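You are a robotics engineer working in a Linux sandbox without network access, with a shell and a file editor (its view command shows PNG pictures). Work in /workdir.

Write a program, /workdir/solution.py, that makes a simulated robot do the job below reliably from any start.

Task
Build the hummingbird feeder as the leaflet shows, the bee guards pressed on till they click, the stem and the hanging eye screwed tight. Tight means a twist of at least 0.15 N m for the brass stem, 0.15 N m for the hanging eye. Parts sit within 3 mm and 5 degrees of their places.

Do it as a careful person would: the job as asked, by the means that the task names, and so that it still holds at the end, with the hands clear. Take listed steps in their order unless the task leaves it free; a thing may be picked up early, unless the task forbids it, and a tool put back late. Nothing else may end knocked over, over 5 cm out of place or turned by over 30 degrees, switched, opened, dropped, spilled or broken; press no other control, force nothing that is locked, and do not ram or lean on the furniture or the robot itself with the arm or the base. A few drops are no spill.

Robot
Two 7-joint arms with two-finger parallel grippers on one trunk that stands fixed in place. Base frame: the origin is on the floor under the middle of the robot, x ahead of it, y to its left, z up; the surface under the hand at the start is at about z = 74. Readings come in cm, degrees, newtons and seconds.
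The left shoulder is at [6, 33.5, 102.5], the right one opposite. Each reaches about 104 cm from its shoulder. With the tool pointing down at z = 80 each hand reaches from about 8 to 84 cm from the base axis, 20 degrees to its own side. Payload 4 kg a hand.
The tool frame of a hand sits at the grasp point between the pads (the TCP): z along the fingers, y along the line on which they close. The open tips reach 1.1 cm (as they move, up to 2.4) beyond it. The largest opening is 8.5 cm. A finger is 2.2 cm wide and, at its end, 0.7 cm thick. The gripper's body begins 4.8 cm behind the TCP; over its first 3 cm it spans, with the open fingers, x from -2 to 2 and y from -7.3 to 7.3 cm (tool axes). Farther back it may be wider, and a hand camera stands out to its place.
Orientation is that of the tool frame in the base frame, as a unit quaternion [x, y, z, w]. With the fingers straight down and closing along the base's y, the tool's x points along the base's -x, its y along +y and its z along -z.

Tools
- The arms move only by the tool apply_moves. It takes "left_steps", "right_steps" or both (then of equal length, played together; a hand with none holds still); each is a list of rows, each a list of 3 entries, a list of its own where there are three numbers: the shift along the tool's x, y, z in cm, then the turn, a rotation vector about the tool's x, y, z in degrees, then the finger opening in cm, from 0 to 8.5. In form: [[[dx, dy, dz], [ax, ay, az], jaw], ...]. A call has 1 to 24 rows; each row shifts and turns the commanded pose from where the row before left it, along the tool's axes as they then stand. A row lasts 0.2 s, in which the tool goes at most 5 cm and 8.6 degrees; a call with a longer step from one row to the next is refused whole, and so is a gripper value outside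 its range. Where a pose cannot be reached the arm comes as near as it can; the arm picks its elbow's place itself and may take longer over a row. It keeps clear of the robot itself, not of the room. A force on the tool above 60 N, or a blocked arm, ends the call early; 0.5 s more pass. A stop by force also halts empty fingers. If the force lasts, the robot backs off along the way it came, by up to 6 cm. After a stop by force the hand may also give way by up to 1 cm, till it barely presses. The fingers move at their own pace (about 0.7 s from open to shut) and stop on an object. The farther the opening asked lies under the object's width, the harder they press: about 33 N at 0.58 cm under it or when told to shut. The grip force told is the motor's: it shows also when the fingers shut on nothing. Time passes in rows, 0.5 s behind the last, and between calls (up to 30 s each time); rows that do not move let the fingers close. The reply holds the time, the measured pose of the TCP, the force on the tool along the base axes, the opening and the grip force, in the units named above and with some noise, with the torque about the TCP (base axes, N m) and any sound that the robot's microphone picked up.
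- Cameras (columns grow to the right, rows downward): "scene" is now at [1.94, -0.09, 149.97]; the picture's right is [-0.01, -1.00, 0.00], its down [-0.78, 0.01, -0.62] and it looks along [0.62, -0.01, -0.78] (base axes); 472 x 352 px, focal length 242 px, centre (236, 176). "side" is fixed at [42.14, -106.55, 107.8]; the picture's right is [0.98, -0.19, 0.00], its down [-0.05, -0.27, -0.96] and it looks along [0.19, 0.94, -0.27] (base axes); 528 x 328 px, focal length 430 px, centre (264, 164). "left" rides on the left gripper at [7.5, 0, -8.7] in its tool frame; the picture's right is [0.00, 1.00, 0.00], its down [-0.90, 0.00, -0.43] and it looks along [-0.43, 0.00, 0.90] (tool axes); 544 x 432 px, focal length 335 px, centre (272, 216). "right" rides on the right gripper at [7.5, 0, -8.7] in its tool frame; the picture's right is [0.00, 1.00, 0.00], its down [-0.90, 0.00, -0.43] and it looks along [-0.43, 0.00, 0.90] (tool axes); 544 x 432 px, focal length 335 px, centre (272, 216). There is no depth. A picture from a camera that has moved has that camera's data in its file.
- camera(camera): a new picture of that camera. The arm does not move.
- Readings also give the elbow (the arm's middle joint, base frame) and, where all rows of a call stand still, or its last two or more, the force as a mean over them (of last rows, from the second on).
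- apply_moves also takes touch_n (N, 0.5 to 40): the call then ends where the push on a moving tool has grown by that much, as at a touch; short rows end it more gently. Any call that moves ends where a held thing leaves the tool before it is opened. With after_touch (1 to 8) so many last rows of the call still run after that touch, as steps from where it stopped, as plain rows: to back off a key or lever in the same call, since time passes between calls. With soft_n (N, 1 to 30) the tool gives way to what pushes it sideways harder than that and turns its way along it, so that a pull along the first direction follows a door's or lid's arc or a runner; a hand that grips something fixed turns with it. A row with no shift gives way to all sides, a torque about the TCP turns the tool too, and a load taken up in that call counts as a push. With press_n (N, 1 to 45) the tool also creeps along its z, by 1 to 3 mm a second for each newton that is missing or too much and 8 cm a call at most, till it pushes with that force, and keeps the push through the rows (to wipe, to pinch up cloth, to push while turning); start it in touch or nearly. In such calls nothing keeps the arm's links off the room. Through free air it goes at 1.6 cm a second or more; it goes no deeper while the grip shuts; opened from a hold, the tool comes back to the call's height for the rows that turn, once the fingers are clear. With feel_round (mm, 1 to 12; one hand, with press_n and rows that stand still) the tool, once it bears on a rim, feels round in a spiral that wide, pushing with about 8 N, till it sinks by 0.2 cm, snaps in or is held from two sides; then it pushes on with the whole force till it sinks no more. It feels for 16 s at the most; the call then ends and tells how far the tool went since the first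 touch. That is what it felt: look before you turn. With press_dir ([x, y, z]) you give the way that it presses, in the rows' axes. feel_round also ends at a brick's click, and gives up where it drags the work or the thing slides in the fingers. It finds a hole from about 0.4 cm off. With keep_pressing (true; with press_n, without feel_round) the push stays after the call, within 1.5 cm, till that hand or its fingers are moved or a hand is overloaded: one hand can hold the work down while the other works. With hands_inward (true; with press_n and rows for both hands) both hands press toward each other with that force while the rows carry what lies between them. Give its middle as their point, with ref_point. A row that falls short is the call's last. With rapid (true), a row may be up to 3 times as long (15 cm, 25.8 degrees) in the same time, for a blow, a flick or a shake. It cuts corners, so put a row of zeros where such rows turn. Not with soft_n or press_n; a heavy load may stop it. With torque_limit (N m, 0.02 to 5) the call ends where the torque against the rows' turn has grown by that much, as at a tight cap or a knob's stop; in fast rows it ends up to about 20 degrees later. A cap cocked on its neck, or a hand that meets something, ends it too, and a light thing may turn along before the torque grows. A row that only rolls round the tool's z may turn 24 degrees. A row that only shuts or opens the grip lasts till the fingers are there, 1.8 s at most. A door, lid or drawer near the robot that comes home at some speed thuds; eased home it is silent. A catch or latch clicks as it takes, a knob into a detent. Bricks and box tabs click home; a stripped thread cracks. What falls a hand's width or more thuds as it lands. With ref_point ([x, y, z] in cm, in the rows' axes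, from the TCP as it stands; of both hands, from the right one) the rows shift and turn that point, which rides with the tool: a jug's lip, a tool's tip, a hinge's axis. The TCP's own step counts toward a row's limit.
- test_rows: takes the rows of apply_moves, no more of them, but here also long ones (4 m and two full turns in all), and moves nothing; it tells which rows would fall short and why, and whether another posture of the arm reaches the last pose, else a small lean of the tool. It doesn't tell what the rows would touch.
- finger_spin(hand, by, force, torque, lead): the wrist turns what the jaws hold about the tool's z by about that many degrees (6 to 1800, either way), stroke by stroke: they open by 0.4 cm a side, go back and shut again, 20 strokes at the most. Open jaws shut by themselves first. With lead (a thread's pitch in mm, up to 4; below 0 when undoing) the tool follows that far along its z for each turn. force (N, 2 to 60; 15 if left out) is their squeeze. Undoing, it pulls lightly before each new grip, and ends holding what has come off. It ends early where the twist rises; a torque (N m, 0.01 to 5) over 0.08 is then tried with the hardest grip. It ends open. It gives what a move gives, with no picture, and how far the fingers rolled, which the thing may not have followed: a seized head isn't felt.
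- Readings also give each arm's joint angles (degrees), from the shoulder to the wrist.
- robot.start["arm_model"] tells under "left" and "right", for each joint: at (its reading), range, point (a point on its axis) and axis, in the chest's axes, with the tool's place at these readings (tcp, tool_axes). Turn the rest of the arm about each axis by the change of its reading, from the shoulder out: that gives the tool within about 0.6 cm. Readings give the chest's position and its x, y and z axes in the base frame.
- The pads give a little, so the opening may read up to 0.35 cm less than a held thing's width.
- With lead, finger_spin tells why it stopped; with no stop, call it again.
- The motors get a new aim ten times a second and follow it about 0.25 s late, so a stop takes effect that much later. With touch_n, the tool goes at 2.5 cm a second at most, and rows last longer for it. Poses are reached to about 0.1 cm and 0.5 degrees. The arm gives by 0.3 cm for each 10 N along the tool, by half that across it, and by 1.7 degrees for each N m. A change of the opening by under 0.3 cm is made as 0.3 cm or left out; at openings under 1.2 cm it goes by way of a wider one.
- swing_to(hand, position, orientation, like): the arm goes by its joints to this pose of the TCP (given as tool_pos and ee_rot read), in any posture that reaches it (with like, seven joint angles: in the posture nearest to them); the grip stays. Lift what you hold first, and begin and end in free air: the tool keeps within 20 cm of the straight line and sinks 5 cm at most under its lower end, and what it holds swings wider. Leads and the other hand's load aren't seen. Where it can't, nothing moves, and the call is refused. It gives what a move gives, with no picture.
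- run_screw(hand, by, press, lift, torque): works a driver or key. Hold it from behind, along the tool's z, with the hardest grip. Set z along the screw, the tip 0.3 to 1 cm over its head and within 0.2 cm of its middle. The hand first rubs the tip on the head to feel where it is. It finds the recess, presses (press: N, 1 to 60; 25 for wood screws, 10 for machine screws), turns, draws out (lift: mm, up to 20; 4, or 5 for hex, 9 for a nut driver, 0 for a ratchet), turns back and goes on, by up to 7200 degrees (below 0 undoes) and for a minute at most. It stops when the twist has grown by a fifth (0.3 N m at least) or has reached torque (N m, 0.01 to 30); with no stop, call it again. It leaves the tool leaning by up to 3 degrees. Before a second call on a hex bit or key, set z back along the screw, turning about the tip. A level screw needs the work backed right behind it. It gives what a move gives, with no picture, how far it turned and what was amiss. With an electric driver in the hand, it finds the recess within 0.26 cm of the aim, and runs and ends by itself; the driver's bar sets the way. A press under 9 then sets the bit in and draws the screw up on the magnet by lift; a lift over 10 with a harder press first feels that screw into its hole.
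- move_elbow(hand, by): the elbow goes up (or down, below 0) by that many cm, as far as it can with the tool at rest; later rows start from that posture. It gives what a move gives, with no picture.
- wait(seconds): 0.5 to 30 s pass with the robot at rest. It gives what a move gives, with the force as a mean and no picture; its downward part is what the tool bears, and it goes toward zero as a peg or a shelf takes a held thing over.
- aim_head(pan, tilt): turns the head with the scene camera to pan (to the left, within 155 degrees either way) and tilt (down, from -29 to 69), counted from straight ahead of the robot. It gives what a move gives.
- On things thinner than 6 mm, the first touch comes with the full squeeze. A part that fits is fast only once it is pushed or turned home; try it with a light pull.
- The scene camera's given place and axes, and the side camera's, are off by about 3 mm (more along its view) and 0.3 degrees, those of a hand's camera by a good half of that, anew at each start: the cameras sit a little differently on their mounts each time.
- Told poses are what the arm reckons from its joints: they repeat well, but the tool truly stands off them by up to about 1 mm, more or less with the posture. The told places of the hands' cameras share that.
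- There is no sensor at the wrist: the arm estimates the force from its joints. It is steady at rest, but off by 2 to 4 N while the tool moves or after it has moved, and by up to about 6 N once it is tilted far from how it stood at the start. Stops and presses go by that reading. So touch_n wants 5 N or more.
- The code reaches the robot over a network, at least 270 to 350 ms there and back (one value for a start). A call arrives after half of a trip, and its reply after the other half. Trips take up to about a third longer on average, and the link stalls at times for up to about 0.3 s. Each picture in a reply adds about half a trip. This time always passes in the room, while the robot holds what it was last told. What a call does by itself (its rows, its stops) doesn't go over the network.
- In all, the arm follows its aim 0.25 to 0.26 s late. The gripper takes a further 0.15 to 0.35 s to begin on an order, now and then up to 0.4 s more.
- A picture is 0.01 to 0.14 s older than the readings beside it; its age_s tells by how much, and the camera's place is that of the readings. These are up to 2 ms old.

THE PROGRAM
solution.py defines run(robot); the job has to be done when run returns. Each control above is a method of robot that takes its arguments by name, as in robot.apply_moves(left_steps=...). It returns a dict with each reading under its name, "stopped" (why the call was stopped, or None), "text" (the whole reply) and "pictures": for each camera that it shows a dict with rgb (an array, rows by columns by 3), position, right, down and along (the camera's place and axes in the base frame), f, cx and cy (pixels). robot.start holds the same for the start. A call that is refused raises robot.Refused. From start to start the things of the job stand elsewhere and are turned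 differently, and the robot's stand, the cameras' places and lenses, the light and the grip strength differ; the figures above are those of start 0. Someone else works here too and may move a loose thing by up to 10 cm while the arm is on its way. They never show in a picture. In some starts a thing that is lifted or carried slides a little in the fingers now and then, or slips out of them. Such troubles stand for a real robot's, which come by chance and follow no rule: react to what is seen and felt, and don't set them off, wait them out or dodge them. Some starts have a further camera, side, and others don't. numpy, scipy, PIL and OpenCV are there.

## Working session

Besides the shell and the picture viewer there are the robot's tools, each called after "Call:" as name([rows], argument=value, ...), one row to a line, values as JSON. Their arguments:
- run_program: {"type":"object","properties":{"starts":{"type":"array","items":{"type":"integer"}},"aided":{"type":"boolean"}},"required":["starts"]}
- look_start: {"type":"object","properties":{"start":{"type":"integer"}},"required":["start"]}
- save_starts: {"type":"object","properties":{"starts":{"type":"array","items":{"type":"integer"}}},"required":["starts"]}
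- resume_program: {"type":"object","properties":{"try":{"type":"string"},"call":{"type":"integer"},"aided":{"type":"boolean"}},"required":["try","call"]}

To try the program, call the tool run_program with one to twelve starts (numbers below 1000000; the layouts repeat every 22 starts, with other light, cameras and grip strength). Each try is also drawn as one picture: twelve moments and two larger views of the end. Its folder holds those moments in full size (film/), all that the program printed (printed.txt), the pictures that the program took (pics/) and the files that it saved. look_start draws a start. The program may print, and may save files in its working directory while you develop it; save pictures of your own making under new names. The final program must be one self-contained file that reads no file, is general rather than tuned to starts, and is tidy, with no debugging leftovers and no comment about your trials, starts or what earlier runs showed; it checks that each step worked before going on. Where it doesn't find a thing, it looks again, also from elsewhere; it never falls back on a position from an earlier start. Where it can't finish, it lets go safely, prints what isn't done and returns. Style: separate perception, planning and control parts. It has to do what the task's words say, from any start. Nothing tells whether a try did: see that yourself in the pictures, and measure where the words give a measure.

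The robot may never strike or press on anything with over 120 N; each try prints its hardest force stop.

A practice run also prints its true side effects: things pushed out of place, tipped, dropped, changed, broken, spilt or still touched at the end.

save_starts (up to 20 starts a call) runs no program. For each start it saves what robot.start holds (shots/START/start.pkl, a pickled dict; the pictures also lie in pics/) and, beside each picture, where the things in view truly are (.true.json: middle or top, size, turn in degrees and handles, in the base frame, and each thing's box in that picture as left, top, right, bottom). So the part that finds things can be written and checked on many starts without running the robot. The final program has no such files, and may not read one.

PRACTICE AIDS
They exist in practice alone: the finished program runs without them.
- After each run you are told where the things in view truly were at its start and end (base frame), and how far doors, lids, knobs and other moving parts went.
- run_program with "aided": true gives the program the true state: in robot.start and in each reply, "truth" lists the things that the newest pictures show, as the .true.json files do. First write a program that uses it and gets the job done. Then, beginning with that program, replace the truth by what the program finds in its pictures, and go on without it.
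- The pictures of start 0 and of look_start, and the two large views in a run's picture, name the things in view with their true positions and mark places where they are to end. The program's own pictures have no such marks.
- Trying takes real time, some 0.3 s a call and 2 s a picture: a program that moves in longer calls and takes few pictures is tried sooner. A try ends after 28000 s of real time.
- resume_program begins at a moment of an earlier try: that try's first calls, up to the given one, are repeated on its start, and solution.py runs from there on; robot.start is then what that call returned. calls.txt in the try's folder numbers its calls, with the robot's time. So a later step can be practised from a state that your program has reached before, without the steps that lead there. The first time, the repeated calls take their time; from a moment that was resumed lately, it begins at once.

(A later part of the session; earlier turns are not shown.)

```bash
cd /workdir; cat src/c_planning.py
```

```text
# ======================================================================================
# Planning
# ======================================================================================

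SIDE = {"left": 1, "right": -1}
PARK_JOINTS = np.array([-47.6, 28.1, -45.7, 91.6, 21.1, 69.3, 87.7])
JOINT_MARGIN = 12
BEST_SITE = np.array([50.0, 0.0, TABLE])


@dataclass(frozen=True)
class Handle:
    """How a part is taken: where along its axis, the opening, its width there, and how low the tips go."""
    along: float
    opening: float
    width: float
    floor: float = 0.2


STANDING_HANDLE = {
    "dish": Handle(2.4, 3.4, 1.6, 1.6), "ring": Handle(PERCH_HEIGHT, 2.0, 0.72, 0.55),
    "cover": Handle(1.7, 4.2, 2.5, 1.1), "stem": Handle(7.0, 2.6, 0.5, 6.15),
    "flower": Handle(0.7, 4.8, 3.0, 0.25), "guard": Handle(0.9, 3.2, 1.6, 0.4),
    "moat": Handle(1.8, 6.4, 4.8, 1.0), "eye": Handle(3.35, 3.0, 0.45, 1.95)}
LYING_HANDLE = {
    "stem": Handle(3.1, 2.8, 0.8), "eye": Handle(0.45, 3.7, 2.2), "guard": Handle(0.8, 3.0, 1.6, 0.15),
    "moat": Handle(1.4, 6.4, 4.8), "flower": Handle(0.5, 4.8, 3.0, 0.05)}
FLOWER_BY_FACES = Handle(0.6, 2.8, 1.2, 1.4)
TURNING_GRIP = {"stem": (12.8, 3.2), "eye": (18.4, 4.5)}
NUT_OPENING = 3.8


@dataclass
class Grasp:
    """A way to take a part, and what it is good for: to fit it, to tip it toward its foot, or just to move it."""
    hand: str
    pose: np.ndarray
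    handle: Handle
    purpose: str
    cost: float


def tool_pose(yaw, lean=0, roll=0):
    """Fingers down, the camera behind them as seen along yaw; a lean swings the tips that way."""
    return turn(Z, yaw) @ turn(Y, -lean) @ turn(X, roll) @ turn(Y, 180)


def split(poses):
    """Each tool pose's lean from straight down, as a rotation vector, and its yaw."""
    axis = np.cross(-Z, poses[:, :3, 2])
    size = np.linalg.norm(axis, axis=1, keepdims=True)
    lean = axis / np.maximum(size, 1e-9) * np.arctan2(size, -poses[:, 2, 2:3])
    ahead = Rotation.from_rotvec(-lean).apply(-poses[:, :3, 0])
    return lean, np.degrees(np.arctan2(ahead[:, 1], ahead[:, 0]))


def blend(starts, goals, shares, long_way=False):
    """Poses on the way from starts to goals, indexed by share and then by pair."""
    (lean0, yaw0), (lean1, yaw1) = split(starts), split(goals)
    swing = wrap(yaw1 - yaw0)
    swing = swing - np.where(long_way, np.copysign(360, swing), 0)
    shares = np.asarray(shares)[:, None, None]
    leans = Rotation.from_rotvec((lean0 + shares * (lean1 - lean0)).reshape(-1, 3))
    yaws = Rotation.from_rotvec(np.radians(yaw0[:, None] + shares * swing[:, None]).reshape(-1, 1) * Z)
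    poses = np.tile(np.eye(4), (len(shares), len(starts), 1, 1))
    poses[..., :3, :3] = ((leans * yaws).as_matrix() * [-1, 1, -1]).reshape(len(shares), -1, 3, 3)
    poses[..., :3, 3] = starts[:, :3, 3] + shares * (goals[:, :3, 3] - starts[:, :3, 3])
    return poses


def path(start, goal, stride, angle, eased=False):
    """Poses from a start (left out) to a goal, no farther apart than a stride and an angle."""
    rough = blend(start[None], goal[None], np.linspace(0, 1, 13))[:, 0]
    turned = 12 * max(np.linalg.norm(rotation_vector(inverse(a) @ b)) for a, b in zip(rough, rough[1:]))
    need = max(np.linalg.norm(place_of(goal) - place_of(start)) / stride, turned / angle)
    count = max(1, int(np.ceil(need)))
    speeds = np.r_[0.25, 0.6, np.ones(count - 1), 0.6, 0.25] if eased and need > 1 else np.ones(count)
    return blend(start[None], goal[None], np.cumsum(speeds) / speeds.sum())[:, 0]


class Chain:
    """The joints of one arm; foretells the postures that it takes as its tool is led along."""

    def __init__(self, model, chest):
        self.rest, self.limits = np.array(model["at"]), np.array(model["range"])
        self.points = carry(chest, model["point"])
        self.axes = np.array([unit(chest[:3, :3] @ axis) for axis in model["axis"]])
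        tool = shift(model["tcp"])
        tool[:3, :3] = Rotation.from_matrix(np.transpose(model["tool_axes"])).as_matrix()
        self.tool = chest @ tool
        self.shoulder = self.points[1]

    def forward(self, joints):
        """Tool poses and Jacobians (metres and radians) for a batch of postures."""
        frames = np.tile(np.eye(4), (len(joints), 1, 1))
        axes, points = [], []
        for axis, point, angles in zip(self.axes, self.points, np.radians(joints - self.rest).T):
            axes.append(frames[:, :3, :3] @ axis)
            points.append(frames[:, :3, :3] @ point + frames[:, :3, 3])
            step = np.tile(np.eye(4), (len(joints), 1, 1))
            step[:, :3, :3] = Rotation.from_rotvec(angles[:, None] * axis).as_matrix()
            step[:, :3, 3] = point - step[:, :3, :3] @ point
            frames = frames @ step
        frames = frames @ self.tool
        levers = (frames[:, :3, 3] - np.array(points)) / 100
        return frames, np.concatenate([np.cross(axes, levers), axes], axis=2).transpose(1, 2, 0)

    def room(self, joints):
        """For a batch of postures, the least angle left to the end of a joint or to a straight wrist."""
        return np.c_[joints - self.limits[:, 0], self.limits[:, 1] - joints, abs(joints[:, 5])].min(axis=1)

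    def follow(self, joints, route):
        """Leads postures along their routes; gives the last postures and the least room left to a joint's end."""
        margin, bend = np.full(len(joints), 90.0), np.sign(joints[:, 5])
        grace = np.maximum(5 - self.room(joints), 0)
        for goals in (*route, route[-1], route[-1]):
            poses, jacobians = self.forward(joints)
            twist = Rotation.from_matrix(goals[:, :3, :3] @ poses[:, :3, :3].transpose(0, 2, 1)).as_rotvec()
            error = np.c_[(goals[:, :3, 3] - poses[:, :3, 3]) / 100, twist]
            square = jacobians @ jacobians.transpose(0, 2, 1) + 1e-5 * np.eye(6)
            step = (jacobians.transpose(0, 2, 1) @ np.linalg.solve(square, error[..., None]))[..., 0]
            joints = joints + np.degrees(step).clip(-45, 45)
            margin = np.minimum.reduce([margin, self.room(joints), bend * joints[:, 5]])
        return joints, np.where(np.linalg.norm(error, axis=1) < 0.004, margin + grace, -90)

    def reach(self, joints, starts, goals, either_way=True):
        """Like follow, from starts to goals; where the last joint runs out, the tool may yaw the other way round."""
        count = len(goals)
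        joints, starts = np.broadcast_to(joints, (count, 7)), np.array(np.broadcast_to(starts, (count, 4, 4)))
        ends, margin = self.follow(joints, blend(starts, goals, np.arange(1, 13) / 12))
        again = np.flatnonzero((margin < 2) & (abs(ends[:, 6]) > 170) & either_way)
        if len(again):
            other, room = self.follow(joints[again], blend(starts[again], goals[again], np.arange(1, 21) / 20, True))
            better = room > margin[again]
            again = again[better]
            ends[again], margin[again] = other[better], room[better]
        return ends, margin


def strain(arm, *stages):
    """The cost of leading an arm through stages of poses, one pose each for every candidate.

    The first stage is reached either way round, the later ones the short way.  The cost is infinite
    where a joint would come too near its end.
    """
    joints, starts, cost = arm.joints, arm.pose, 0
    for number, goals in enumerate(map(np.array, stages)):
        ends, margin = arm.chain.reach(joints, starts, goals, number == 0)
        room = arm.chain.room(ends)
        cost = cost + np.where((margin < 3) | (room < JOINT_MARGIN), np.inf,
                               abs(ends - joints).sum(axis=1) / 100 + np.maximum(28 - room, 0) / 10)
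        joints, starts = ends, goals
    return cost


def clearance(pose, boxes, points):
    """The least distance from these boxes, given in the tool frame, to the points."""
    local = carry(inverse(pose), points[gap(points, place_of(pose)) < 32])
    boxes = np.array(boxes)
    local = local[np.all((local > boxes[..., 0].min(axis=0) - 3) & (local < boxes[..., 1].max(axis=0) + 3), axis=1)]
    outside = np.maximum(np.maximum(boxes[..., 0] - local[:, None], local[:, None] - boxes[..., 1]), 0)
    return np.sqrt((outside ** 2).sum(axis=2).min(initial=9))


def lowest(pose, boxes):
    """How high above the table the lowest corner of these boxes is."""
    return pose[2, 3] + (np.array(boxes) * pose[2, :3, None]).min(axis=2).sum(axis=1).min() - TABLE


def gripper_points(arm):
    return carry(arm.pose, cloud([box(*b) for b in gripper_boxes(arm.width)], 1.5))


def cheapest(costs, extra):
    """The index with the least sum of its cost and a costly, non-negative extra; None if all are infinite."""
    best, least = None, np.inf
    for index in np.argsort(costs):
        if costs[index] >= least:
            break
        total = costs[index] + extra(index)
        if total < least:
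            best, least = index, total
    return best, least


def crowding(distance, need=0.5):
    return np.inf if distance < need else 2 * max(0, need + 0.8 - distance)


def grip_pose(orientation, point, handle, centred=False):
    """The tool pose that has a point between the pads, with the fingertips as low as the handle allows."""
    toward_low_corner = 0 if centred else np.clip(-orientation[2, 0], -0.6, 0.6)
    pose = shift(point) @ orientation @ shift(-toward_low_corner * X)
    spare = min(lowest(pose, finger_boxes(width)[:2]) for width in (handle.width, handle.opening)) - handle.floor
    depth = max(spare / pose[2, 2], finger_end(handle.width) - 1.6)
    return pose @ shift(-depth * Z) if depth < finger_end(handle.width) - 0.15 else None


def handle_of(part):
    return (STANDING_HANDLE if part.standing else LYING_HANDLE)[part.kind]


def raising_grip(part, yaw=None):
    """The leaning grip with which a lying part can be tipped onto its foot, or an inverted one onto its side."""
    handle = handle_of(part)
    orientation = tool_pose(azimuth(-part.pose[:3, 2]) if yaw is None else yaw, 40 if part.kind == "stem" else 45)
    return grip_pose(orientation, carry(part.pose, handle.along * Z), handle,
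                     centred=part.kind != "guard" and not part.inverted)


def ways_to_take(part):
    """All (pose, handle, purpose, cost) by which a part might be taken."""
    kind, handle, ways = part.kind, handle_of(part), []
    point = carry(part.pose, handle.along * Z)
    if kind == "ring":
        for angle in np.add.outer(np.arange(5) * 72, (24, 36, 48)).ravel():
            out = part.pose[:3, :3] @ ((PERCH_RADIUS + 0.05) * heading(angle))
            ways += [(grip_pose(tool_pose(azimuth(out) + side), point + out, handle), "fit", 0) for side in (90, -90)]
    elif part.standing:
        yaws = azimuth(part.pose[:3, 1]) + np.array([0, 180]) if kind == "eye" else np.arange(0, 360, 15)
        for yaw, lean in itertools.product(yaws, (0, 8, -8, 15, -15, 24, -24, 32, -32, 40, -40)):
            direct = abs(lean) <= (0 if kind in THREAD_TRAVEL else 24 if kind in BIG else 15)
            ways.append((grip_pose(tool_pose(yaw, lean), point, handle), "fit" if direct else "bring",
                         abs(lean) / 5 + 12 * (not direct)))
    elif part.inverted:
        ways += [(raising_grip(part, yaw), "raise", 0) for yaw in range(0, 360, 15)]
        ways += [(grip_pose(tool_pose(yaw, lean), point, handle), "bring", 12 + abs(lean) / 5)
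                 for yaw in range(0, 360, 15) for lean in (0, 15, -15, 30, -30)]
    else:
        foot = azimuth(-part.pose[:3, 2])
        ways.append((raising_grip(part), "raise", 0))
        for flip, skew, lean, roll in itertools.product((0, 180), (0, 15, -15, 30, -30),
                                                        (0, 15, -15, 28, -28, 40, -40), (0, 12, -12)):
            ways.append((grip_pose(tool_pose(foot + flip + skew, lean, roll), point, handle), "bring",
                         12 + abs(lean) / 10 + abs(skew) / 6 + abs(roll) / 3))
    return [(pose, handle, purpose, cost) for pose, purpose, cost in ways if pose is not None]


def ways_to_rescue(part):
    """Ways to pick up a part that may lean among others: also less open, less deep or off its middle."""
    level = part.levelled()
    ways = [(pose, handle, cost % 12) for pose, handle, purpose, cost in ways_to_take(level) if purpose != "raise"]
    if part.kind == "flower" and level.lying:
        for side, lean in itertools.product((90, -90), (0, 20, -20)):
            orientation = tool_pose(azimuth(level.pose[:3, 2]) + side, lean)
            pose = grip_pose(orientation, level.middle + 0.6 * Z, FLOWER_BY_FACES)
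            ways.append((pose, FLOWER_BY_FACES, 4 + abs(lean) / 10))
    tip, variants = part.pose @ inverse(level.pose), []
    for pose, handle, cost in (way for way in ways if (tip @ way[0])[2, 2] < -0.7):
        depth = max(0.8, carry(level.pose, handle.along * Z)[2] - TABLE - lowest(pose, finger_boxes(handle.width)[:2]))
        for narrower, higher, aside in itertools.product((0, 0.8), (0, 0.45, 0.8), (0, 0.5, -0.5)):
            variant = tip @ shift(higher * depth * Z) @ pose @ shift(aside * X)
            if lowest(variant, finger_boxes(handle.width)[:2]) > part.bottom - TABLE + 0.1:
                variants.append((variant, replace(handle, opening=handle.opening - narrower), "rescue",
                                 cost + 3 * narrower + 10 * higher ** 2 + 3 * abs(aside)))
    return variants


def lookout(part, pose):
    """Where the tool waits, turned as for the grasp, to have a last look at a part.

    A flower on its edge is seen from straight above, since its faces take on the table's colour.
    """
    if part.kind == "flower" and part.lying:
        return shift(part.middle + 19 * Z) @ tool_pose(split(pose[None])[1][0], -10) @ shift(-CAMERA)
    aside = (part.middle - place_of(pose)) * [0.7, 0.7, 0] * (part.kind == "ring")
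    return shift(aside + (6 if part.kind in BIG else 1.5) * Z) @ pose @ shift(-6 * Z)


def centred(part, grasp, tool):
    """The pose of a part once the fingers, shutting at this tool pose, have drawn it to their middle."""
    across = tool[:3, 1]
    return shift(across * (across @ (place_of(tool) - place_of(grasp.pose))) * [1, 1, 0]) @ part.pose


def next_attitude(part, grasp):
    """How a part is to rest when it is put down from a grasp."""
    if grasp.purpose != "raise":
        return part.levelled().pose
    return turn(grasp.pose[:3, 1], 90) @ part.pose if part.inverted else np.eye(4)


def survey_poses(side, close):
    """Poses from which one camera sees all of its half of the table."""
    height, rows, columns = ((24, ((40, 0), (57, 0), (74, 18)), (54, 36, 16, -2)) if close
                             else (32, ((48, 0), (65, 14)), (48, 28, 6)))
    return [shift([x, side * y, TABLE + height]) @ turn(Y, -lean) @ tool_pose(90 * side)
            for number, (x, lean) in enumerate(rows) for y in columns[::-1 if number % 2 else 1]]


def plan_look(arm, scene, place, height, yaw, slant):
    """A pose from which the camera sees a place from above with about this lean, at the given yaw or an easy one."""
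< truncated lines 295-311 >
...in=False, obstacles=None):
    """The best way for any of these arms to take a part; None if there is none."""
    ways = ways_to_rescue(part) if hemmed_in else ways_to_take(part)
    if obstacles is None:
        obstacles = scene.obstacles(but=[old for old in scene.loose if gap(old.middle, part.middle) < 1.5])
    obstacles = obstacles[obstacles[:, 2] > part.bottom + 0.1]
    options = []
    for arm in arms if ways else ():
        across = max(0, -SIDE[arm.hand] * part.middle[1])
        costs = strain(arm, [lookout(part, way[0]) for way in ways], [way[0] for way in ways])
        costs += [way[3] + across / 5 + (np.inf if across > 25 else 0) for way in ways]

        def cramped(index):
            """The cost of the things about a grasp, and of earlier failures with it."""
            pose, handle = ways[index][:2]
            boxes = gripper_boxes(handle.opening)
            if lowest(pose, boxes[4:]) < 0.8 or clearance(pose, boxes[8:], part.points) < 0.4:
                return np.inf
            end = finger_end(handle.width)
            boxes.append(((-1.1, 1.1), (-handle.opening / 2, handle.opening / 2), (end - 3.75, end)))
            stops = [shift(up * Z) @ pose for up in (0, 3, 6)] + [lookout(part, pose)]
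            room = min(clearance(stop, boxes, obstacles) for stop in stops)
            failures = sum(nearly_same(pose, old) for old in scene.failed_grasps)
            return crowding(room, 0.1 if hemmed_in else 0.35) + 5 * failures

        index, cost = cheapest(costs, cramped)
        if index is not None:
            options.append(Grasp(arm.hand, *ways[index][:3], cost))
    return min(options, key=lambda grasp: grasp.cost, default=None)


def plan_clearing(arms, scene, stray):
    """A fitted flower that hems in a stray one, its port, and a grasp to lift it off; None if there is none."""
    flowers = [(Part("flower", scene.feeder.seat("flower", port)), port) for port in scene.feeder.free_ports("guard")]
    points = scene.obstacles()
    for flower, port in sorted(flowers, key=lambda pair: gap(pair[0].middle, stray.middle)):
        obstacles = np.vstack([points[gap(points, flower.middle) > 1.8], stray.points])
        if gap(flower.middle, stray.middle) < 4.5 and (grasp := plan_grasp(arms, flower, scene, True, obstacles)):
            return flower, port, grasp
    return None


def free_radius(scene, places):
    """How far each place is from the nearest thing on the table; the inside of the ring doesn't count as free."""
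    rings = [gap(places, ring.middle) - PERCH_RADIUS for ring in scene.known("ring")]
    return np.min([cKDTree(scene.obstacles()[:, :2]).query(places[:, :2])[0], *rings], axis=0)


def plan_site(scene, dish):
    """Where to build the feeder, and the loose parts that are in the way there."""
    near = (gap(scene.CELLS, BEST_SITE) < 10) & (scene.room > 15)
    places = np.vstack([scene.CELLS[near], at_height(dish.pose, TABLE)[None, :3, 3]])
    costs = (gap(places, BEST_SITE) / 4) ** 2 + 1.5 * (np.arange(len(places)) < len(places) - 1)
    others = [part for part in scene.loose if part is not dish]
    spare = np.array([cKDTree(part.points[:, :2]).query(places[:, :2])[0] - (8.8 if part.kind == "ring" else 12.3)
                      for part in others])
    for part, room in zip(others, spare):
        costs += np.where(room < 0, 7 if part.kind in BIG else 4, 0.3 * np.maximum(2 - room, 0))
    best = costs.argmin()
    return places[best], [part for part, room in zip(others, spare) if room[best] < 0]


def plan_push(arms, scene, part):
    """A hand, the pose in which its open fingers come up to the perch, and a push that takes the feeder to a good site.

    Where a part is given, the push leads away from it.
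    """
    feeder, options, lengths = scene.feeder, [], np.arange(4, 16)
    rooms = [(old, 12.3) for old in scene.loose if old is not part] + [(part, 13.5)] * bool(part)
    obstacles = np.vstack([scene.obstacles()] + [old.points for old, _ in rooms])
    for yaw in azimuth(feeder.place - part.middle) + np.arange(-75, 76, 15) if part else range(0, 360, 15):
        sites = feeder.place + lengths[:, None] * heading(yaw)
        costs = lengths / 2 + (gap(sites, BEST_SITE) / 4) ** 2 + 4 * sum(
            np.maximum(room - gap(old.points[:, None], sites).min(axis=0), 0) for old, room in rooms)
        push = sites[costs.argmin()] - feeder.place
        start = upright(feeder.place - 11.9 * heading(yaw), TABLE + 3.2) @ tool_pose(yaw)
        stages = [shift(8 * Z) @ start], [start], [shift(push) @ start]
        cost = costs.min() + crowding(
            min(clearance(shift(up * Z) @ start, gripper_boxes(OPEN), obstacles) for up in (0, 3, 6)), 0.3)
        options += [(cost + strain(arm, *stages)[0], arm.hand, start, push) for arm in arms]
    cost, *plan = min(options, key=lambda option: option[0])
    return plan if np.isfinite(cost) else None


def plan_put_down(arm, scene, keep_off, place=None):
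    """The tool pose that rests the held part on the given place, or else on a free one."""
    load, attitude = arm.load, arm.load.attitude
    obstacles = scene.obstacles()
    if place is None:
        cells = scene.CELLS[::2, ::2][scene.room[::2, ::2] > RADIUS[load.kind] + 6]
        spare = np.minimum(free_radius(scene, cells), gap(cells, keep_off) - 13) - RADIUS[load.kind]
        ranges = gap(cells, arm.chain.shoulder)
        bother = (gap(cells, place_of(arm.pose)) / 12 + gap(cells, keep_off) / 15 + np.maximum(7 - spare, 0) / 1.5
                  + np.maximum(abs(ranges - 52) - 8, 0) / 2 + np.maximum(8 - SIDE[arm.hand] * cells[:, 1], 0) / 5)
        order = [index for index in np.argsort(bother) if spare[index] > 2][:100:5]
        places = list(zip(cells[order], bother[order]))
    else:
        places = [(place, 0)]
    level = shift(-carry(attitude, HEIGHT[load.kind] / 2 * Z)) @ attitude
    level = shift((TABLE - carry(level, np.vstack(SHAPES[load.kind]))[:, 2].min()) * Z) @ level
    boxes = gripper_boxes(load.release)
    poses, next_grips, costs = [], [], []
    for (spot, cost), spin in itertools.product(places, range(0, 360, 20)):
        rest = Part(load.kind, shift(spot * [1, 1, 0]) @ turn(Z, spin) @ level)
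        pose = rest.pose @ inverse(load.pose)
        too_low = max(0, 0.1 - lowest(pose, finger_boxes(arm.width)[:2]), 0.6 - lowest(pose, boxes[4:]))
        poses.append(shift(too_low * Z) @ pose)
        next_grips.append(raising_grip(rest) if rest.lying else pose)
        costs.append(cost)
    if not poses:
        return None
    costs = costs + strain(arm, [shift(7 * Z) @ pose for pose in poses], poses) + strain(arm, next_grips) / 2
    index, _ = cheapest(costs, lambda i: crowding(clearance(poses[i], boxes, obstacles), 0.8) + crowding(
        min(clearance(next_grips[i] @ shift(-back * Z), boxes, obstacles) for back in (0, 6)), 1.2))
    return None if index is None else poses[index]


def plan_seating(arm, scene):
    """The tool pose that has the held part on its seat, and the port chosen (None on the feeder's axis)."""
    load, feeder = arm.load, scene.feeder
    options = [(feeder.seat(load.kind, port) @ turn(Z, spin) @ inverse(load.pose), port)
               for port in feeder.free_ports(load.kind) for spin in range(0, 360, 8)]
    stages = [[shift(8 * Z) @ pose for pose, _ in options], [pose for pose, _ in options]]
    if load.kind in THREAD_TRAVEL:
        stages += [[turn(Z, angle, feeder.place) @ pose for pose, _ in options] for angle in (-95, -190)]
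    costs = strain(arm, *stages) + [gap(place_of(pose), place_of(arm.pose)) / 6 for pose, _ in options]
    obstacles = scene.obstacles(but=["cover", "dish"] + ["stem", "moat"] * (load.kind in ("moat", "eye"))
                                + ["flower"] * (load.kind == "guard"))
    boxes = gripper_boxes(load.release)
    index, _ = cheapest(costs, lambda i: crowding(
        min(clearance(shift(up * Z) @ options[i][0], boxes, obstacles) for up in (0, 3, 6)), 0.3))
    return None if index is None else options[index]


def plan_hover(arm, scene, seated, marks):
    """A pose near the seat from which the camera sees the marked points past the held part."""
    load = arm.load
    entry = shift((ENTRY[load.kind] - SEAT[load.kind]) * Z) @ seated
    back, aside = unit(seated[:3, 0] * [-1, -1, 0]), seated[:3, 1]
    obstacles = scene.obstacles()
    poses, costs = [], []
    for up, backward, sideways in itertools.product((1.5, 2.5, 3.5, 4.5, 6, 8, 11), (0, 1.5, 3, 5),
                                                    (0, 3, -3, 6, -6, 12, -12, 15, -15)):
        pose = shift(up * Z + backward * back + sideways * aside) @ entry
        pixels = load.view.project(carry(load.view.tool @ inverse(pose), marks))
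        in_view = all(load.view.clear(pixels + side).all() for side in ((8, 8), (8, -8), (-8, 8), (-8, -8)))
        poses.append(pose)
        costs.append(up + 0.4 * backward + 0.4 * abs(sideways) + (0 if in_view else 50 - 2 * up))

    def in_the_way(index):
        way = path(at_height(entry, poses[index][2, 3]), poses[index], 1, 10)
        return crowding(min(clearance(step, arm.boxes, obstacles) for step in way), 1)

    index, _ = cheapest(costs + strain(arm, poses) / 4, in_the_way)
    return shift(6 * Z) @ entry if index is None else poses[index]


def plan_travel(arm, goal, obstacles, need):
    """The corners of a low way to a goal that goes up, across and down with the room needed; None if there is none.

    On its way across, the tool may hop over things or go round them, and it may yaw either way round.
    """
    start, boxes = arm.pose, arm.boxes
    need = min(need, max(clearance(goal, boxes, obstacles) - 0.1, 0.7))

    def free(pose):
        return lowest(pose, boxes) > 1.2 and clearance(pose, boxes, obstacles) > need

    def clear_lifts(pose):
        least = next((up for up in range(25) if free(shift(up * Z) @ pose)), 25)
        return least + np.array([0, 3, 6, 10, 15])

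    ways = np.array(list(itertools.product(clear_lifts(start), clear_lifts(goal), (0, 5, 11, 18),
                                           (0, 10, -10, 22, -22), (0, 1))))
    firsts, seconds = (np.array([shift(up * Z) @ pose for up in ups]) for pose, ups in zip((start, goal), ways.T))
    middles = blend(firsts, seconds, [0.5], ways[:, 4] > 0)[0]
    middles[:, :3, 3] += ways[:, 2:3] * Z + ways[:, 3:4] * heading(azimuth(place_of(goal) - place_of(start)) + 90)
    corners = np.array([np.broadcast_to(start, firsts.shape), firsts, middles, seconds,
                        np.broadcast_to(goal, firsts.shape)])
    route = [poses for here, there, count in zip(corners, corners[1:], (3, 10, 10, 3))
             for poses in blend(here, there, np.arange(1, count + 1) / count)]
    ends, margin = arm.chain.follow(np.tile(arm.joints, (len(ways), 1)), route)
    costs = abs(ways) @ [1, 0.7, 1.2, 0.3 if arm.load else 0.8, 15] + 2 * np.maximum(15 - arm.chain.room(ends), 0)
    index, _ = cheapest(costs + np.where(margin < 2, np.inf, np.maximum(12 - margin, 0)), lambda i: 0 if all(
        free(pose) for leg in (1, 2) for pose in path(corners[leg, i], corners[leg + 1, i], 1.5, 8)) else np.inf)
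    if index is None:
        return None
    return corners[[1, 2, 3, 4] if ways[index, 2:].any() else [1, 3, 4], index]


def plan_rise(arm, height):
    """The pose so far above the tool, or less far where the arm would be stretched out there."""
    poses = np.array([shift(up * Z) @ arm.pose for up in np.linspace(height, 0, 5)])
    return poses[np.argmax(arm.chain.reach(arm.joints, arm.pose, poses, False)[1] > 10)]


def plan_press(arm, scene, port):
    """The pose in which the shut fingertips rest on a guard that is home."""
    top = carry(scene.feeder.seat("guard", port), HEIGHT["guard"] * Z)
    ways = list(itertools.product(range(0, 360, 15), (0, 10, -10)))
    poses = [shift(top) @ tool_pose(yaw, lean) @ shift(-finger_end(SHUT) * Z) for yaw, lean in ways]
    costs = strain(arm, [shift(4 * Z) @ pose for pose in poses], poses) + [abs(lean) / 2 for _, lean in ways]
    obstacles = scene.feeder.part("stem").points
    index, _ = cheapest(costs, lambda i: crowding(
        min(clearance(shift(up * Z) @ poses[i], gripper_boxes(SHUT), obstacles) for up in (0, 3, 6)), 0.8))
    return None if index is None else poses[index]


def plan_turning_grip(arm, feeder, kind):
    """An upright pose on the stem's collar or the eye's ring from which the hand can give half a turn."""
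    yaws = azimuth(feeder.part("eye").pose[:3, 1]) + np.array([0, 180]) if kind == "eye" else range(0, 360, 15)
    poses = [upright(feeder.place, TABLE + TURNING_GRIP[kind][0]) @ tool_pose(yaw) for yaw in yaws]
    costs = strain(arm, [shift(5 * Z) @ pose for pose in poses],
                   *([turn(Z, angle, feeder.place) @ pose for pose in poses] for angle in (0, -95, -190)))
    return poses[costs.argmin()] if np.isfinite(costs.min()) else None


def plan_hold(arm, worker, scene):
    """The pose in which the shut fingertips bear on the cover, between two ports on the arm's own side."""
    feeder = scene.feeder
    obstacles = np.vstack([scene.obstacles(but=["cover", "dish"]), gripper_points(worker)])
    poses, costs = [], []
    for angle, skew, lean in itertools.product(azimuth(feeder.pose[:3, 0]) + 36 + 72 * np.arange(5),
                                               (0, 12, -12, 24, -24, 36, -36), (35, -35, 42, -42)):
        spot = feeder.place + 5.7 * heading(angle) + (SEAT["cover"] + PLATE_TOP) * Z
        corner = np.array([1.1 * np.sign(lean), 0, finger_end(SHUT)])
        poses.append(shift(spot) @ tool_pose(angle + skew + 180 * (lean > 0), lean) @ shift(-corner))
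        costs.append(abs(wrap(angle + skew - 90 * SIDE[arm.hand])) / 10 + abs(skew) / 12 + abs(lean - 35) / 12)
    costs = costs + strain(arm, [pose @ shift(-12 * Z) for pose in poses], poses)
    index, _ = cheapest(costs, lambda i: crowding(min(
        clearance(shift(up * Z) @ poses[i], gripper_boxes(SHUT), obstacles) for up in (0, 2.5)), 0.3))
    return None if index is None else poses[index]


def plan_nut_grip(arm, holder, scene, swing):
    """A leaning pose on the stem's nut, with the stem passing beside the palm, that can swing clockwise."""
    obstacles = np.vstack([scene.obstacles(but=["stem", "cover", "dish"]), gripper_points(holder)])
    nut = scene.feeder.place + (SEAT["stem"] + 0.85) * Z
    poses = [shift(nut) @ tool_pose(yaw, lean) @ shift([0.1 * -np.sign(lean), 0, -1.9])
             for yaw in range(0, 360, 10) for lean in (25, -25)]
    arcs = [[turn(Z, -swing * share, nut) @ pose for pose in poses] for share in (0, 0.5, 1)]
    costs = strain(arm, [shift(12 * Z) @ pose for pose in poses], *arcs)
    boxes = gripper_boxes(NUT_OPENING)
    index, _ = cheapest(costs, lambda i: crowding(min(
        clearance(shift(up * Z) @ arc[i], boxes, obstacles) for arc in arcs for up in (0, 5, 10)), 1.0))
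    return None if index is None else poses[index]
```

```bash
cd /workdir; cat src/a_base.py; bash tmp/lg.sh 040_start121 318 356 200
```

```text
"""Builds the hummingbird feeder of the leaflet with two arms and their hand cameras.

The file has four parts: models of the parts and the gripper, perception, planning and
control.  Lengths are in cm, angles in degrees, and poses are 4 x 4 matrices in the base frame.
"""
import copy
import itertools
import re
from contextlib import suppress
from dataclasses import dataclass, replace

import cv2
import numpy as np
from scipy import ndimage
from scipy.optimize import least_squares
from scipy.spatial import cKDTree
from scipy.spatial.transform import Rotation

# ======================================================================================
# Models
# ======================================================================================

TABLE = 74.0
X, Y, Z = np.eye(3)


def unit(v):
    return v / np.linalg.norm(v)


def wrap(angle, period=360):
    return (angle + period / 2) % period - period / 2


def heading(angle):
    return np.array([np.cos(np.radians(angle)), np.sin(np.radians(angle)), 0])


def azimuth(v):
    return np.degrees(np.arctan2(v[1], v[0]))


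def gap(a, b):
    """Distance as seen from above."""
    return np.linalg.norm(np.asarray(a)[..., :2] - np.asarray(b)[..., :2], axis=-1)


def shift(v):
    pose = np.eye(4)
    pose[:3, 3] = v
    return pose


def turn(axis, angle, pivot=(0, 0, 0)):
    pose = np.eye(4)
    pose[:3, :3] = cv2.Rodrigues(np.radians(angle) * np.asarray(axis, float))[0]
    pose[:3, 3] = pivot - pose[:3, :3] @ pivot
    return pose


def rotation_vector(pose):
    return Rotation.from_matrix(pose[:3, :3]).as_rotvec(degrees=True)


def inverse(pose):
    return np.linalg.inv(pose)


def carry(pose, points):
    return np.asarray(points) @ pose[:3, :3].T + pose[:3, 3]


def place_of(pose):
    return pose[:3, 3]


def tilt_of(pose):
    return np.degrees(np.arccos(np.clip(pose[2, 2], -1, 1)))


def upright(place, height, spin=0):
    return shift([place[0], place[1], height]) @ turn(Z, spin)


def at_height(pose, height):
    return shift(Z * (height - pose[2, 3])) @ pose


# A shape is a list of convex pieces, each given by its corner points.  A part's frame has its
# origin in the middle of its foot and z along its axis.

def circle(radius, z, centre=(0, 0, 0), count=None):
    angles = np.linspace(0, 2 * np.pi, count or int(12 + 7 * radius), endpoint=False)
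    return np.c_[radius * np.cos(angles), radius * np.sin(angles), np.full(len(angles), z)] + centre


def lathe(*profile, centre=(0, 0, 0)):
    """A convex solid of revolution through these (radius, height) pairs."""
    return np.vstack([circle(radius, z, centre) for radius, z in profile])


def drum(radius, bottom, top, centre=(0, 0, 0)):
    return lathe((radius, bottom), (radius, top), centre=centre)


def hoop(radius, section, count):
    """A ring about z with this cross-section, given as (outward, upward) pairs."""
    cuts = [np.array([(radius + out) * heading(angle) + up * Z for out, up in section])
            for angle in np.linspace(0, 360, count + 1)]
    return [np.vstack(pair) for pair in zip(cuts, cuts[1:])]


def round_section(radius, z):
    return circle(radius, 0, (0, z, 0), 12)[:, :2]


def box(x, y, z):
    return np.array(list(itertools.product(x, y, z)), float)


def cloud(shape, pitch=0.6):
    """Points spread through a shape, its corners first."""
    points = list(shape)
    for piece in shape:
        ends = piece[::max(1, len(piece) // 40)]
        for share in np.linspace(0, 0.5, int(np.ptp(piece, axis=0).max() / pitch / 2) + 2)[1:]:
            points.append((ends[:, None] * share + ends * (1 - share)).reshape(-1, 3))
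    points = np.vstack(points)
    return points[np.unique(np.round(points / pitch), axis=0, return_index=True)[1]]


def fivefold(piece):
    return [carry(turn(Z, 72 * k), piece) for k in range(5)]


BIG, ON_PORT = ("dish", "ring", "cover"), ("flower", "guard")
PORT_RADIUS, PORT_TOP, PLATE_TOP, BOSS_TOP = 5.1, 2.9, 0.85, 2.5
PERCH_RADIUS, PERCH_HEIGHT = 10.1, 1.28
DISH_BODY = [lathe((6.0, 0), (8.1, 1.3), (8.1, 1.5)), drum(7.38, 1.5, 3.27)]
ROD = [drum(0.25, 3.3, 6.4)]
PERCH = hoop(PERCH_RADIUS, round_section(0.31, PERCH_HEIGHT), 60)
THREAD = [drum(0.25, 5.8, 9.4)]
SHAPES = {
    "dish": DISH_BODY + ROD,
    "ring": PERCH + hoop(7.73, [(-0.2, 0), (0.2, 0), (0.2, 1.27), (-0.2, 1.27)], 48)
    + fivefold(np.vstack([box([7.9], [-0.2, 0.2], [0.9, 1.3]), box([10.0], [-0.2, 0.2], [1.1, 1.5])])),
    "cover": [lathe((7.85, 0), (7.93, 0.4), (7.93, PLATE_TOP)), drum(1.3, PLATE_TOP, BOSS_TOP)]
    + fivefold(drum(0.42, PLATE_TOP, PORT_TOP, (PORT_RADIUS, 0, 0))),
    "stem": [drum(1.3, 0, 1.4), drum(0.4, 1.4, 5.4), drum(0.9, 5.4, 5.8)] + THREAD,
    "flower": fivefold(np.vstack([circle(1.25, 0), lathe((0.78, 0.3), (0.86, 1.2), centre=(0.8, 0, 0))])),
    "guard": [lathe((0.81, 0), (0.81, 1.23), (0.47, 1.57))],
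    "moat": [lathe((2.28, 0), (2.44, 2.55)), drum(0.7, 2.5, 2.8)],
    "eye": [lathe((1.1, 0), (1.1, 1.3), (0.8, 1.7))]
    + [carry(shift(3.35 * Z) @ turn(Y, 90), piece) for piece in hoop(1.63, round_section(0.22, 0), 24)],
}
HEIGHT = {kind: np.vstack(shape)[:, 2].max() for kind, shape in SHAPES.items()}
CLOUD = {kind: cloud(shape, 0.8 if kind in BIG else 0.35) for kind, shape in SHAPES.items()}
RADIUS = {kind: max(gap(points, Z).max(), HEIGHT[kind] / 2) for kind, points in CLOUD.items()}

# Heights of a part's foot above the table: where it meets what it goes on, and where it ends.
ENTRY = {"ring": 3.3, "cover": 6.4, "stem": 6.4, "flower": 5.8, "guard": 5.8, "moat": 14.75, "eye": 14.75}
SEAT = {"ring": 1.5, "cover": 2.9, "stem": 5.37, "flower": 3.77, "guard": 5.0, "moat": 11.05, "eye": 13.8}
THREAD_TRAVEL = {"stem": 0.5, "eye": 0.42}
SHORT_OF_SEAT = {"guard": 0.2, **THREAD_TRAVEL}

OPEN, SHUT = 8.5, 0.0
CAMERA = np.array([7.5, 0, -8.7])
SHOULDERS, REACH = np.array([[6, 33.5], [6, -33.5]]), 94


def finger_end(width):
    """How far the fingertips reach beyond the TCP at this opening."""
    return np.sqrt(5.75 ** 2 - (width / 2 - 0.55) ** 2) - 3.3


def finger_boxes(width):
    """Pads, their backs and the links of both fingers, as (x, y, z) ranges in the tool frame."""
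    side, end = width / 2, finger_end(width)
    one = [((-1.1, 1.1), (side, side + 0.75), (end - 3.75, end)),
           ((-0.75, 0.75), (side + 0.75, side + 1.4), (end - 3.75, end - 0.65)),
           ((-2.0, 2.0), (side + 0.3, side + 2.0), (-5.5, end - 3.8)),
           ((-1.4, 1.4), (side + 0.3, side + 3.9), (-6.0, end - 3.9)),
           ((-2.0, 2.0), (0, max(5.2, side + 3.1)), (-8.0, -4.8))]
    return [(x, sorted(sign * np.array(y)), z) for x, y, z in one for sign in (1, -1)]


def gripper_boxes(width):
    """The fingers, then the body, the block on its back, the camera and the camera's mount."""
    return finger_boxes(width) + [
        ((-3.0, 3.0), (-4.2, 4.2), (-10.0, -8.0)), ((-4.2, 4.2), (-4.2, 4.2), (-31.0, -10.0)),
        ((-5.4, -2.7), (-1.3, 1.3), (-12.0, -8.4)), ((6.7, 9.7), (-1.5, 1.5), (-11.5, -8.3)),
        ((2.0, 8.2), (-2.5, 2.5), (-17.5, -11.0))]
318 install.press_home.settle.move 756s r 1 [52.15 -8.3 84.19] y120 l0.2 w 0.0 F [-1 0 1] M -0.09 q [42 42 24 88 -20 54 -72] 
319 install.press_home.settle.move 757s r 1 [52.25 -8.39 84.2 ] y120 l0.2 w 0.0 F [-1 1 0] M -0.14 q [42 42 24 88 -20 54 -72] 
320 install.press_home.feel 762s r 23 [52.32 -8.37 83.02] y120 l0.1 w 0.0 F [-2 1 2] M -0.16 q [42 43 24 88 -20 53 -72] heard: snap | stop row 19
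321 install.press_home.rise.move 763s r 1 [52.24 -8.43 86.88] y120 l0.1 w 0.0 F [-1 1 -1] M -0.16 q [43 40 25 86 -19 58 -73] 
 plan_grasp (0.1) guard right fit 1.4 [47.45 -42.22 76.84] y75 l0
322 install.put_on.fetch.take.travel.move 766s r 13 [47.31 -42.27 84.3 ] y75 l0.4 w 3.2 F [-1 2 1] M -0.06 q [11 34 35 108 -27 46 -67] 
323 install.put_on.fetch.take.sight.look shot 80
 sight (0.2) guard [47.43 -42.24 74.78] t0 q1.01 
 plan_grasp (0.1) guard right fit 0.5 [47.43 -42.24 76.84] y75 l0
324 install.put_on.fetch.take.pinch.travel.move 770s r 7 [47.3 -42.14 79.33] y75 l0.2 w 3.2 F [-2 1 0] M 0.0 q [9 39 32 111 -31 39 -63] 
325 install.put_on.fetch.take.pinch.settle.move 771s r 1 [47.39 -42.16 79.28] y75 l0.4 w 3.2 F [-2 0 0] M -0.04 q [9 39 32 111 -31 39 -64] 
326 install.put_on.fetch.take.pinch.feel 773s r 5 [47.38 -42.19 76.78] y75 l0.4 w 3.2 F [-2 1 0] M 0.04 q [7 42 29 111 -34 35 -62] 
327 install.put_on.fetch.take.pinch.grip 774s r 2 [47.38 -42.19 76.81] y75 l0.4 w 1.56 F [-2 1 0] M 0.0 q [7 42 29 111 -34 35 -61] 
328 install.put_on.fetch.take.pinch.look shot 81
 measure_held (0.0) shift [0.14 -0.03 0. ] guard [47.51 -42.25 74.79] t0 q1.00 
 plan_seating (0.1) [47.08 -5.57 81.78] y169 l0 port 4
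 plan_seating (0.1) [47.08 -5.57 81.78] y169 l0 port 4
329 install.put_on.line_up.travel.move 780s r 18 [45.48 -5.25 84.13] y169 l0.5 w 1.56 F [-1 2 1] M -0.05 q [42 36 11 97 -9 47 -38] 
330 install.put_on.line_up.look shot 82
 measure_held (0.0) shift [-0. -0. 0.] guard [45.67 -5.24 82.13] t0 q1.00 
 follow (0.0) True [51.64 -3.15] spin -81.0 
 find_ports (0.1) True spin -82.0 
 port_place (0.1) [47.03 -5.41 79.8 ] off [-0.03 -0.02 -0. ]
331 install.put_on.insert.move 782s r 2 [46.98 -5.36 83.32] y169 l0.3 w 1.56 F [0 0 0] M 0.07 q [41 38 11 94 -9 48 -37] 
332 install.put_on.insert.settle.move 783s r 1 [47.12 -5.44 83.23] y169 l0.3 w 1.56 F [-1 0 0] M 0.04 q [41 39 11 94 -9 48 -37] 
333 install.put_on.insert.feel 786s r 10 [47.31 -5.38 82.28] y169 l0.6 w 1.6 F [0 -1 7] M 0.06 q [41 40 11 95 -9 46 -37] 
334 install.put_on.let_go.grip 788s r 2 [47.26 -5.41 82.23] y169 l0.5 w 3.16 F [-2 0 0] M 0.04 q [41 40 11 95 -9 46 -37] 
335 install.put_on.rise.move 789s r 5 [47.12 -5.37 88.63] y169 l0.3 w 3.16 F [-2 1 -1] M -0.08 q [41 34 12 91 -8 56 -38] 
336 install.put_on.confirm.look shot 83
 follow (0.0) True [51.69 -3.14] spin -83.0 
 find_ports (0.1) True spin -81.5 
 shows (0.1) guard False 
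337 install.put_on.confirm.look_over.travel.move 794s r 15 [51.51 -3.62 95.84] y90 l0.2 w 8.52 F [-2 0 -1] M 0.13 q [50 37 31 74 -19 74 -108] 
338 install.put_on.confirm.look_over.look shot 84
 follow (0.0) True [51.53 -3.21] spin -81.5 
 find_ports (0.1) True spin -82.0 
 shows (0.1) guard False 
339 install.put_on.confirm.look_over.travel.move 800s r 24 [51.37 -2.69 95.99] y-104 l0.0 w 8.52 F [-1 1 0] M -0.07 q [29 36 -8 72 5 72 38] 
340 install.put_on.confirm.look_over.travel.move 802s r 4 [51.33 -2.62 96.03] y-90 l0.2 w 8.52 F [-2 1 0] M 0.0 q [27 36 -12 72 8 72 51] 
341 install.put_on.confirm.look_over.look shot 85
 follow (0.0) True [51.51 -2.91] spin -82.0 
 find_ports (0.1) True spin -83.0 
 shows (0.1) guard False 
>>> Trouble: the bee guard isn't seen on its place.
342 recover.look_over.travel.move 804s r 3 [51.31 -1.96 96. ] y-90 l0.3 w 8.52 F [-2 0 0] M -0.03 q [28 37 -12 71 7 73 50] 
343 recover.look_over.look shot 86
344 recover.find_feeder.look_over.travel.move 807s r 3 [51.43 -1.44 100.04] y-90 l0.3 w 8.52 F [-2 0 0] M 0.06 q [28 36 -12 65 7 80 50] 
345 recover.find_feeder.look_over.look shot 87
 follow (0.0) True [51.53 -2.99] spin -83.0 
346 install.retrieve.look_round.look_over.travel.move 813s r 24 [51.41 -8.52 95.57] y104 l13.9 w 8.52 F [-2 2 0] M -0.3 q [34 30 22 88 -27 63 -80] 
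347 install.retrieve.look_round.look_over.travel.move 815s r 4 [51.44 -9.13 95.19] y90 l15.1 w 8.52 F [-2 2 1] M -0.09 q [35 30 24 89 -30 63 -90] 
348 install.retrieve.look_round.look_over.look shot 88
 follow (0.0) True [51.54 -3.33] spin -83.0 
349 install.retrieve.look_round.look_over.travel.move 819s r 13 [56.68 -6.41 95.25] y150 l15.0 w 8.52 F [-1 1 0] M -0.09 q [26 47 11 53 -19 90 -46] 
350 install.retrieve.look_round.look_over.look shot 89
 follow (0.0) True [51.74 -3.19] spin -83.0 
351 install.retrieve.look_round.look_over.travel.move 825s r 21 [51.58 2.98 95.29] y-90 l14.8 w 8.52 F [-1 0 -2] M 0.05 q [41 50 -7 48 16 93 43] 
352 install.retrieve.look_round.look_over.look shot 90
 follow (0.0) True [51.46 -2.82] spin -83.0 
353 install.retrieve.look_round.look_over.travel.move 830s r 17 [45.27 -2.87 95.33] y-0 l15.2 w 8.52 F [-1 1 -2] M -0.1 q [24 26 -29 97 30 53 114] 
354 install.retrieve.look_round.look_over.look shot 91
 follow (0.0) True [51.21 -3.09] spin -83.0 
 follow (0.0) True [51.5 -3.14] spin -83.0 
 find_ports (0.1) True spin -82.5 
 shows (0.1) guard False 
 follow (0.0) True [51.49 -3.13] spin -82.5 
 find_ports (0.1) True spin -82.5 
 shows (0.1) guard False 
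 follow (0.0) True [51.5 -3.14] spin -82.5 
 find_ports (0.1) True spin -81.0 
 shows (0.1) guard False 
 follow (0.0) True [51.5 -3.14] spin -81.0 
 find_ports (0.1) True spin -81.5 
 shows (0.1) guard False 
 follow (0.0) True [51.5 -3.12] spin -81.5 
 find_ports (0.1) True spin -82.0 
 shows (0.1) guard False 
 follow (0.0) True [51.5 -3.14] spin -82.0 
 find_ports (0.1) True spin -82.0 
 shows (0.1) guard False 
 follow (0.0) True [51.5 -3.14] spin -82.0 
 find_ports (0.1) True spin -82.0 
 shows (0.1) guard False 
 follow (0.0) True [51.51 -3.14] spin -82.0 
 find_ports (0.1) True spin -82.0 
 shows (0.1) guard False 
 follow (0.0) True [51.5 -3.13] spin -82.0 
 find_ports (0.1) True spin -82.0 
 shows (0.1) guard False 
 follow (0.0) True [51.5 -3.14] spin -82.0 
 find_ports (0.1) True spin -82.0 
 shows (0.1) guard False 
 follow (0.0) True [51.5 -3.14] spin -82.0 
 find_ports (0.1) True spin -83.0 
 shows (0.1) guard False 
 follow (0.0) True [51.5 -3.14] spin -83.0 
 find_ports (0.1) True spin -82.5 
 shows (0.1) guard False 
 find_stray (0.6) guard [51.02 -5.37 78.63] t85 q0.83 bottom 77.75
 plan_grasp (7.0) guard None
>>> Trouble: the bee guard can't be got at.
355 recover.free_hand.grip 841s r 2 [45.26 -2.86 95.32] y-0 l15.1 w 8.52 F [-1 1 -2] M -0.14 q [24 26 -29 97 30 53 114] 
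356 recover.free_hand.move 843s r 5 [45.13 -2.88 103.35] y-0 l15.1 w 8.52 F [-1 1 -1] M -0.13 q [22 21 -32 88 25 66 120] 
```

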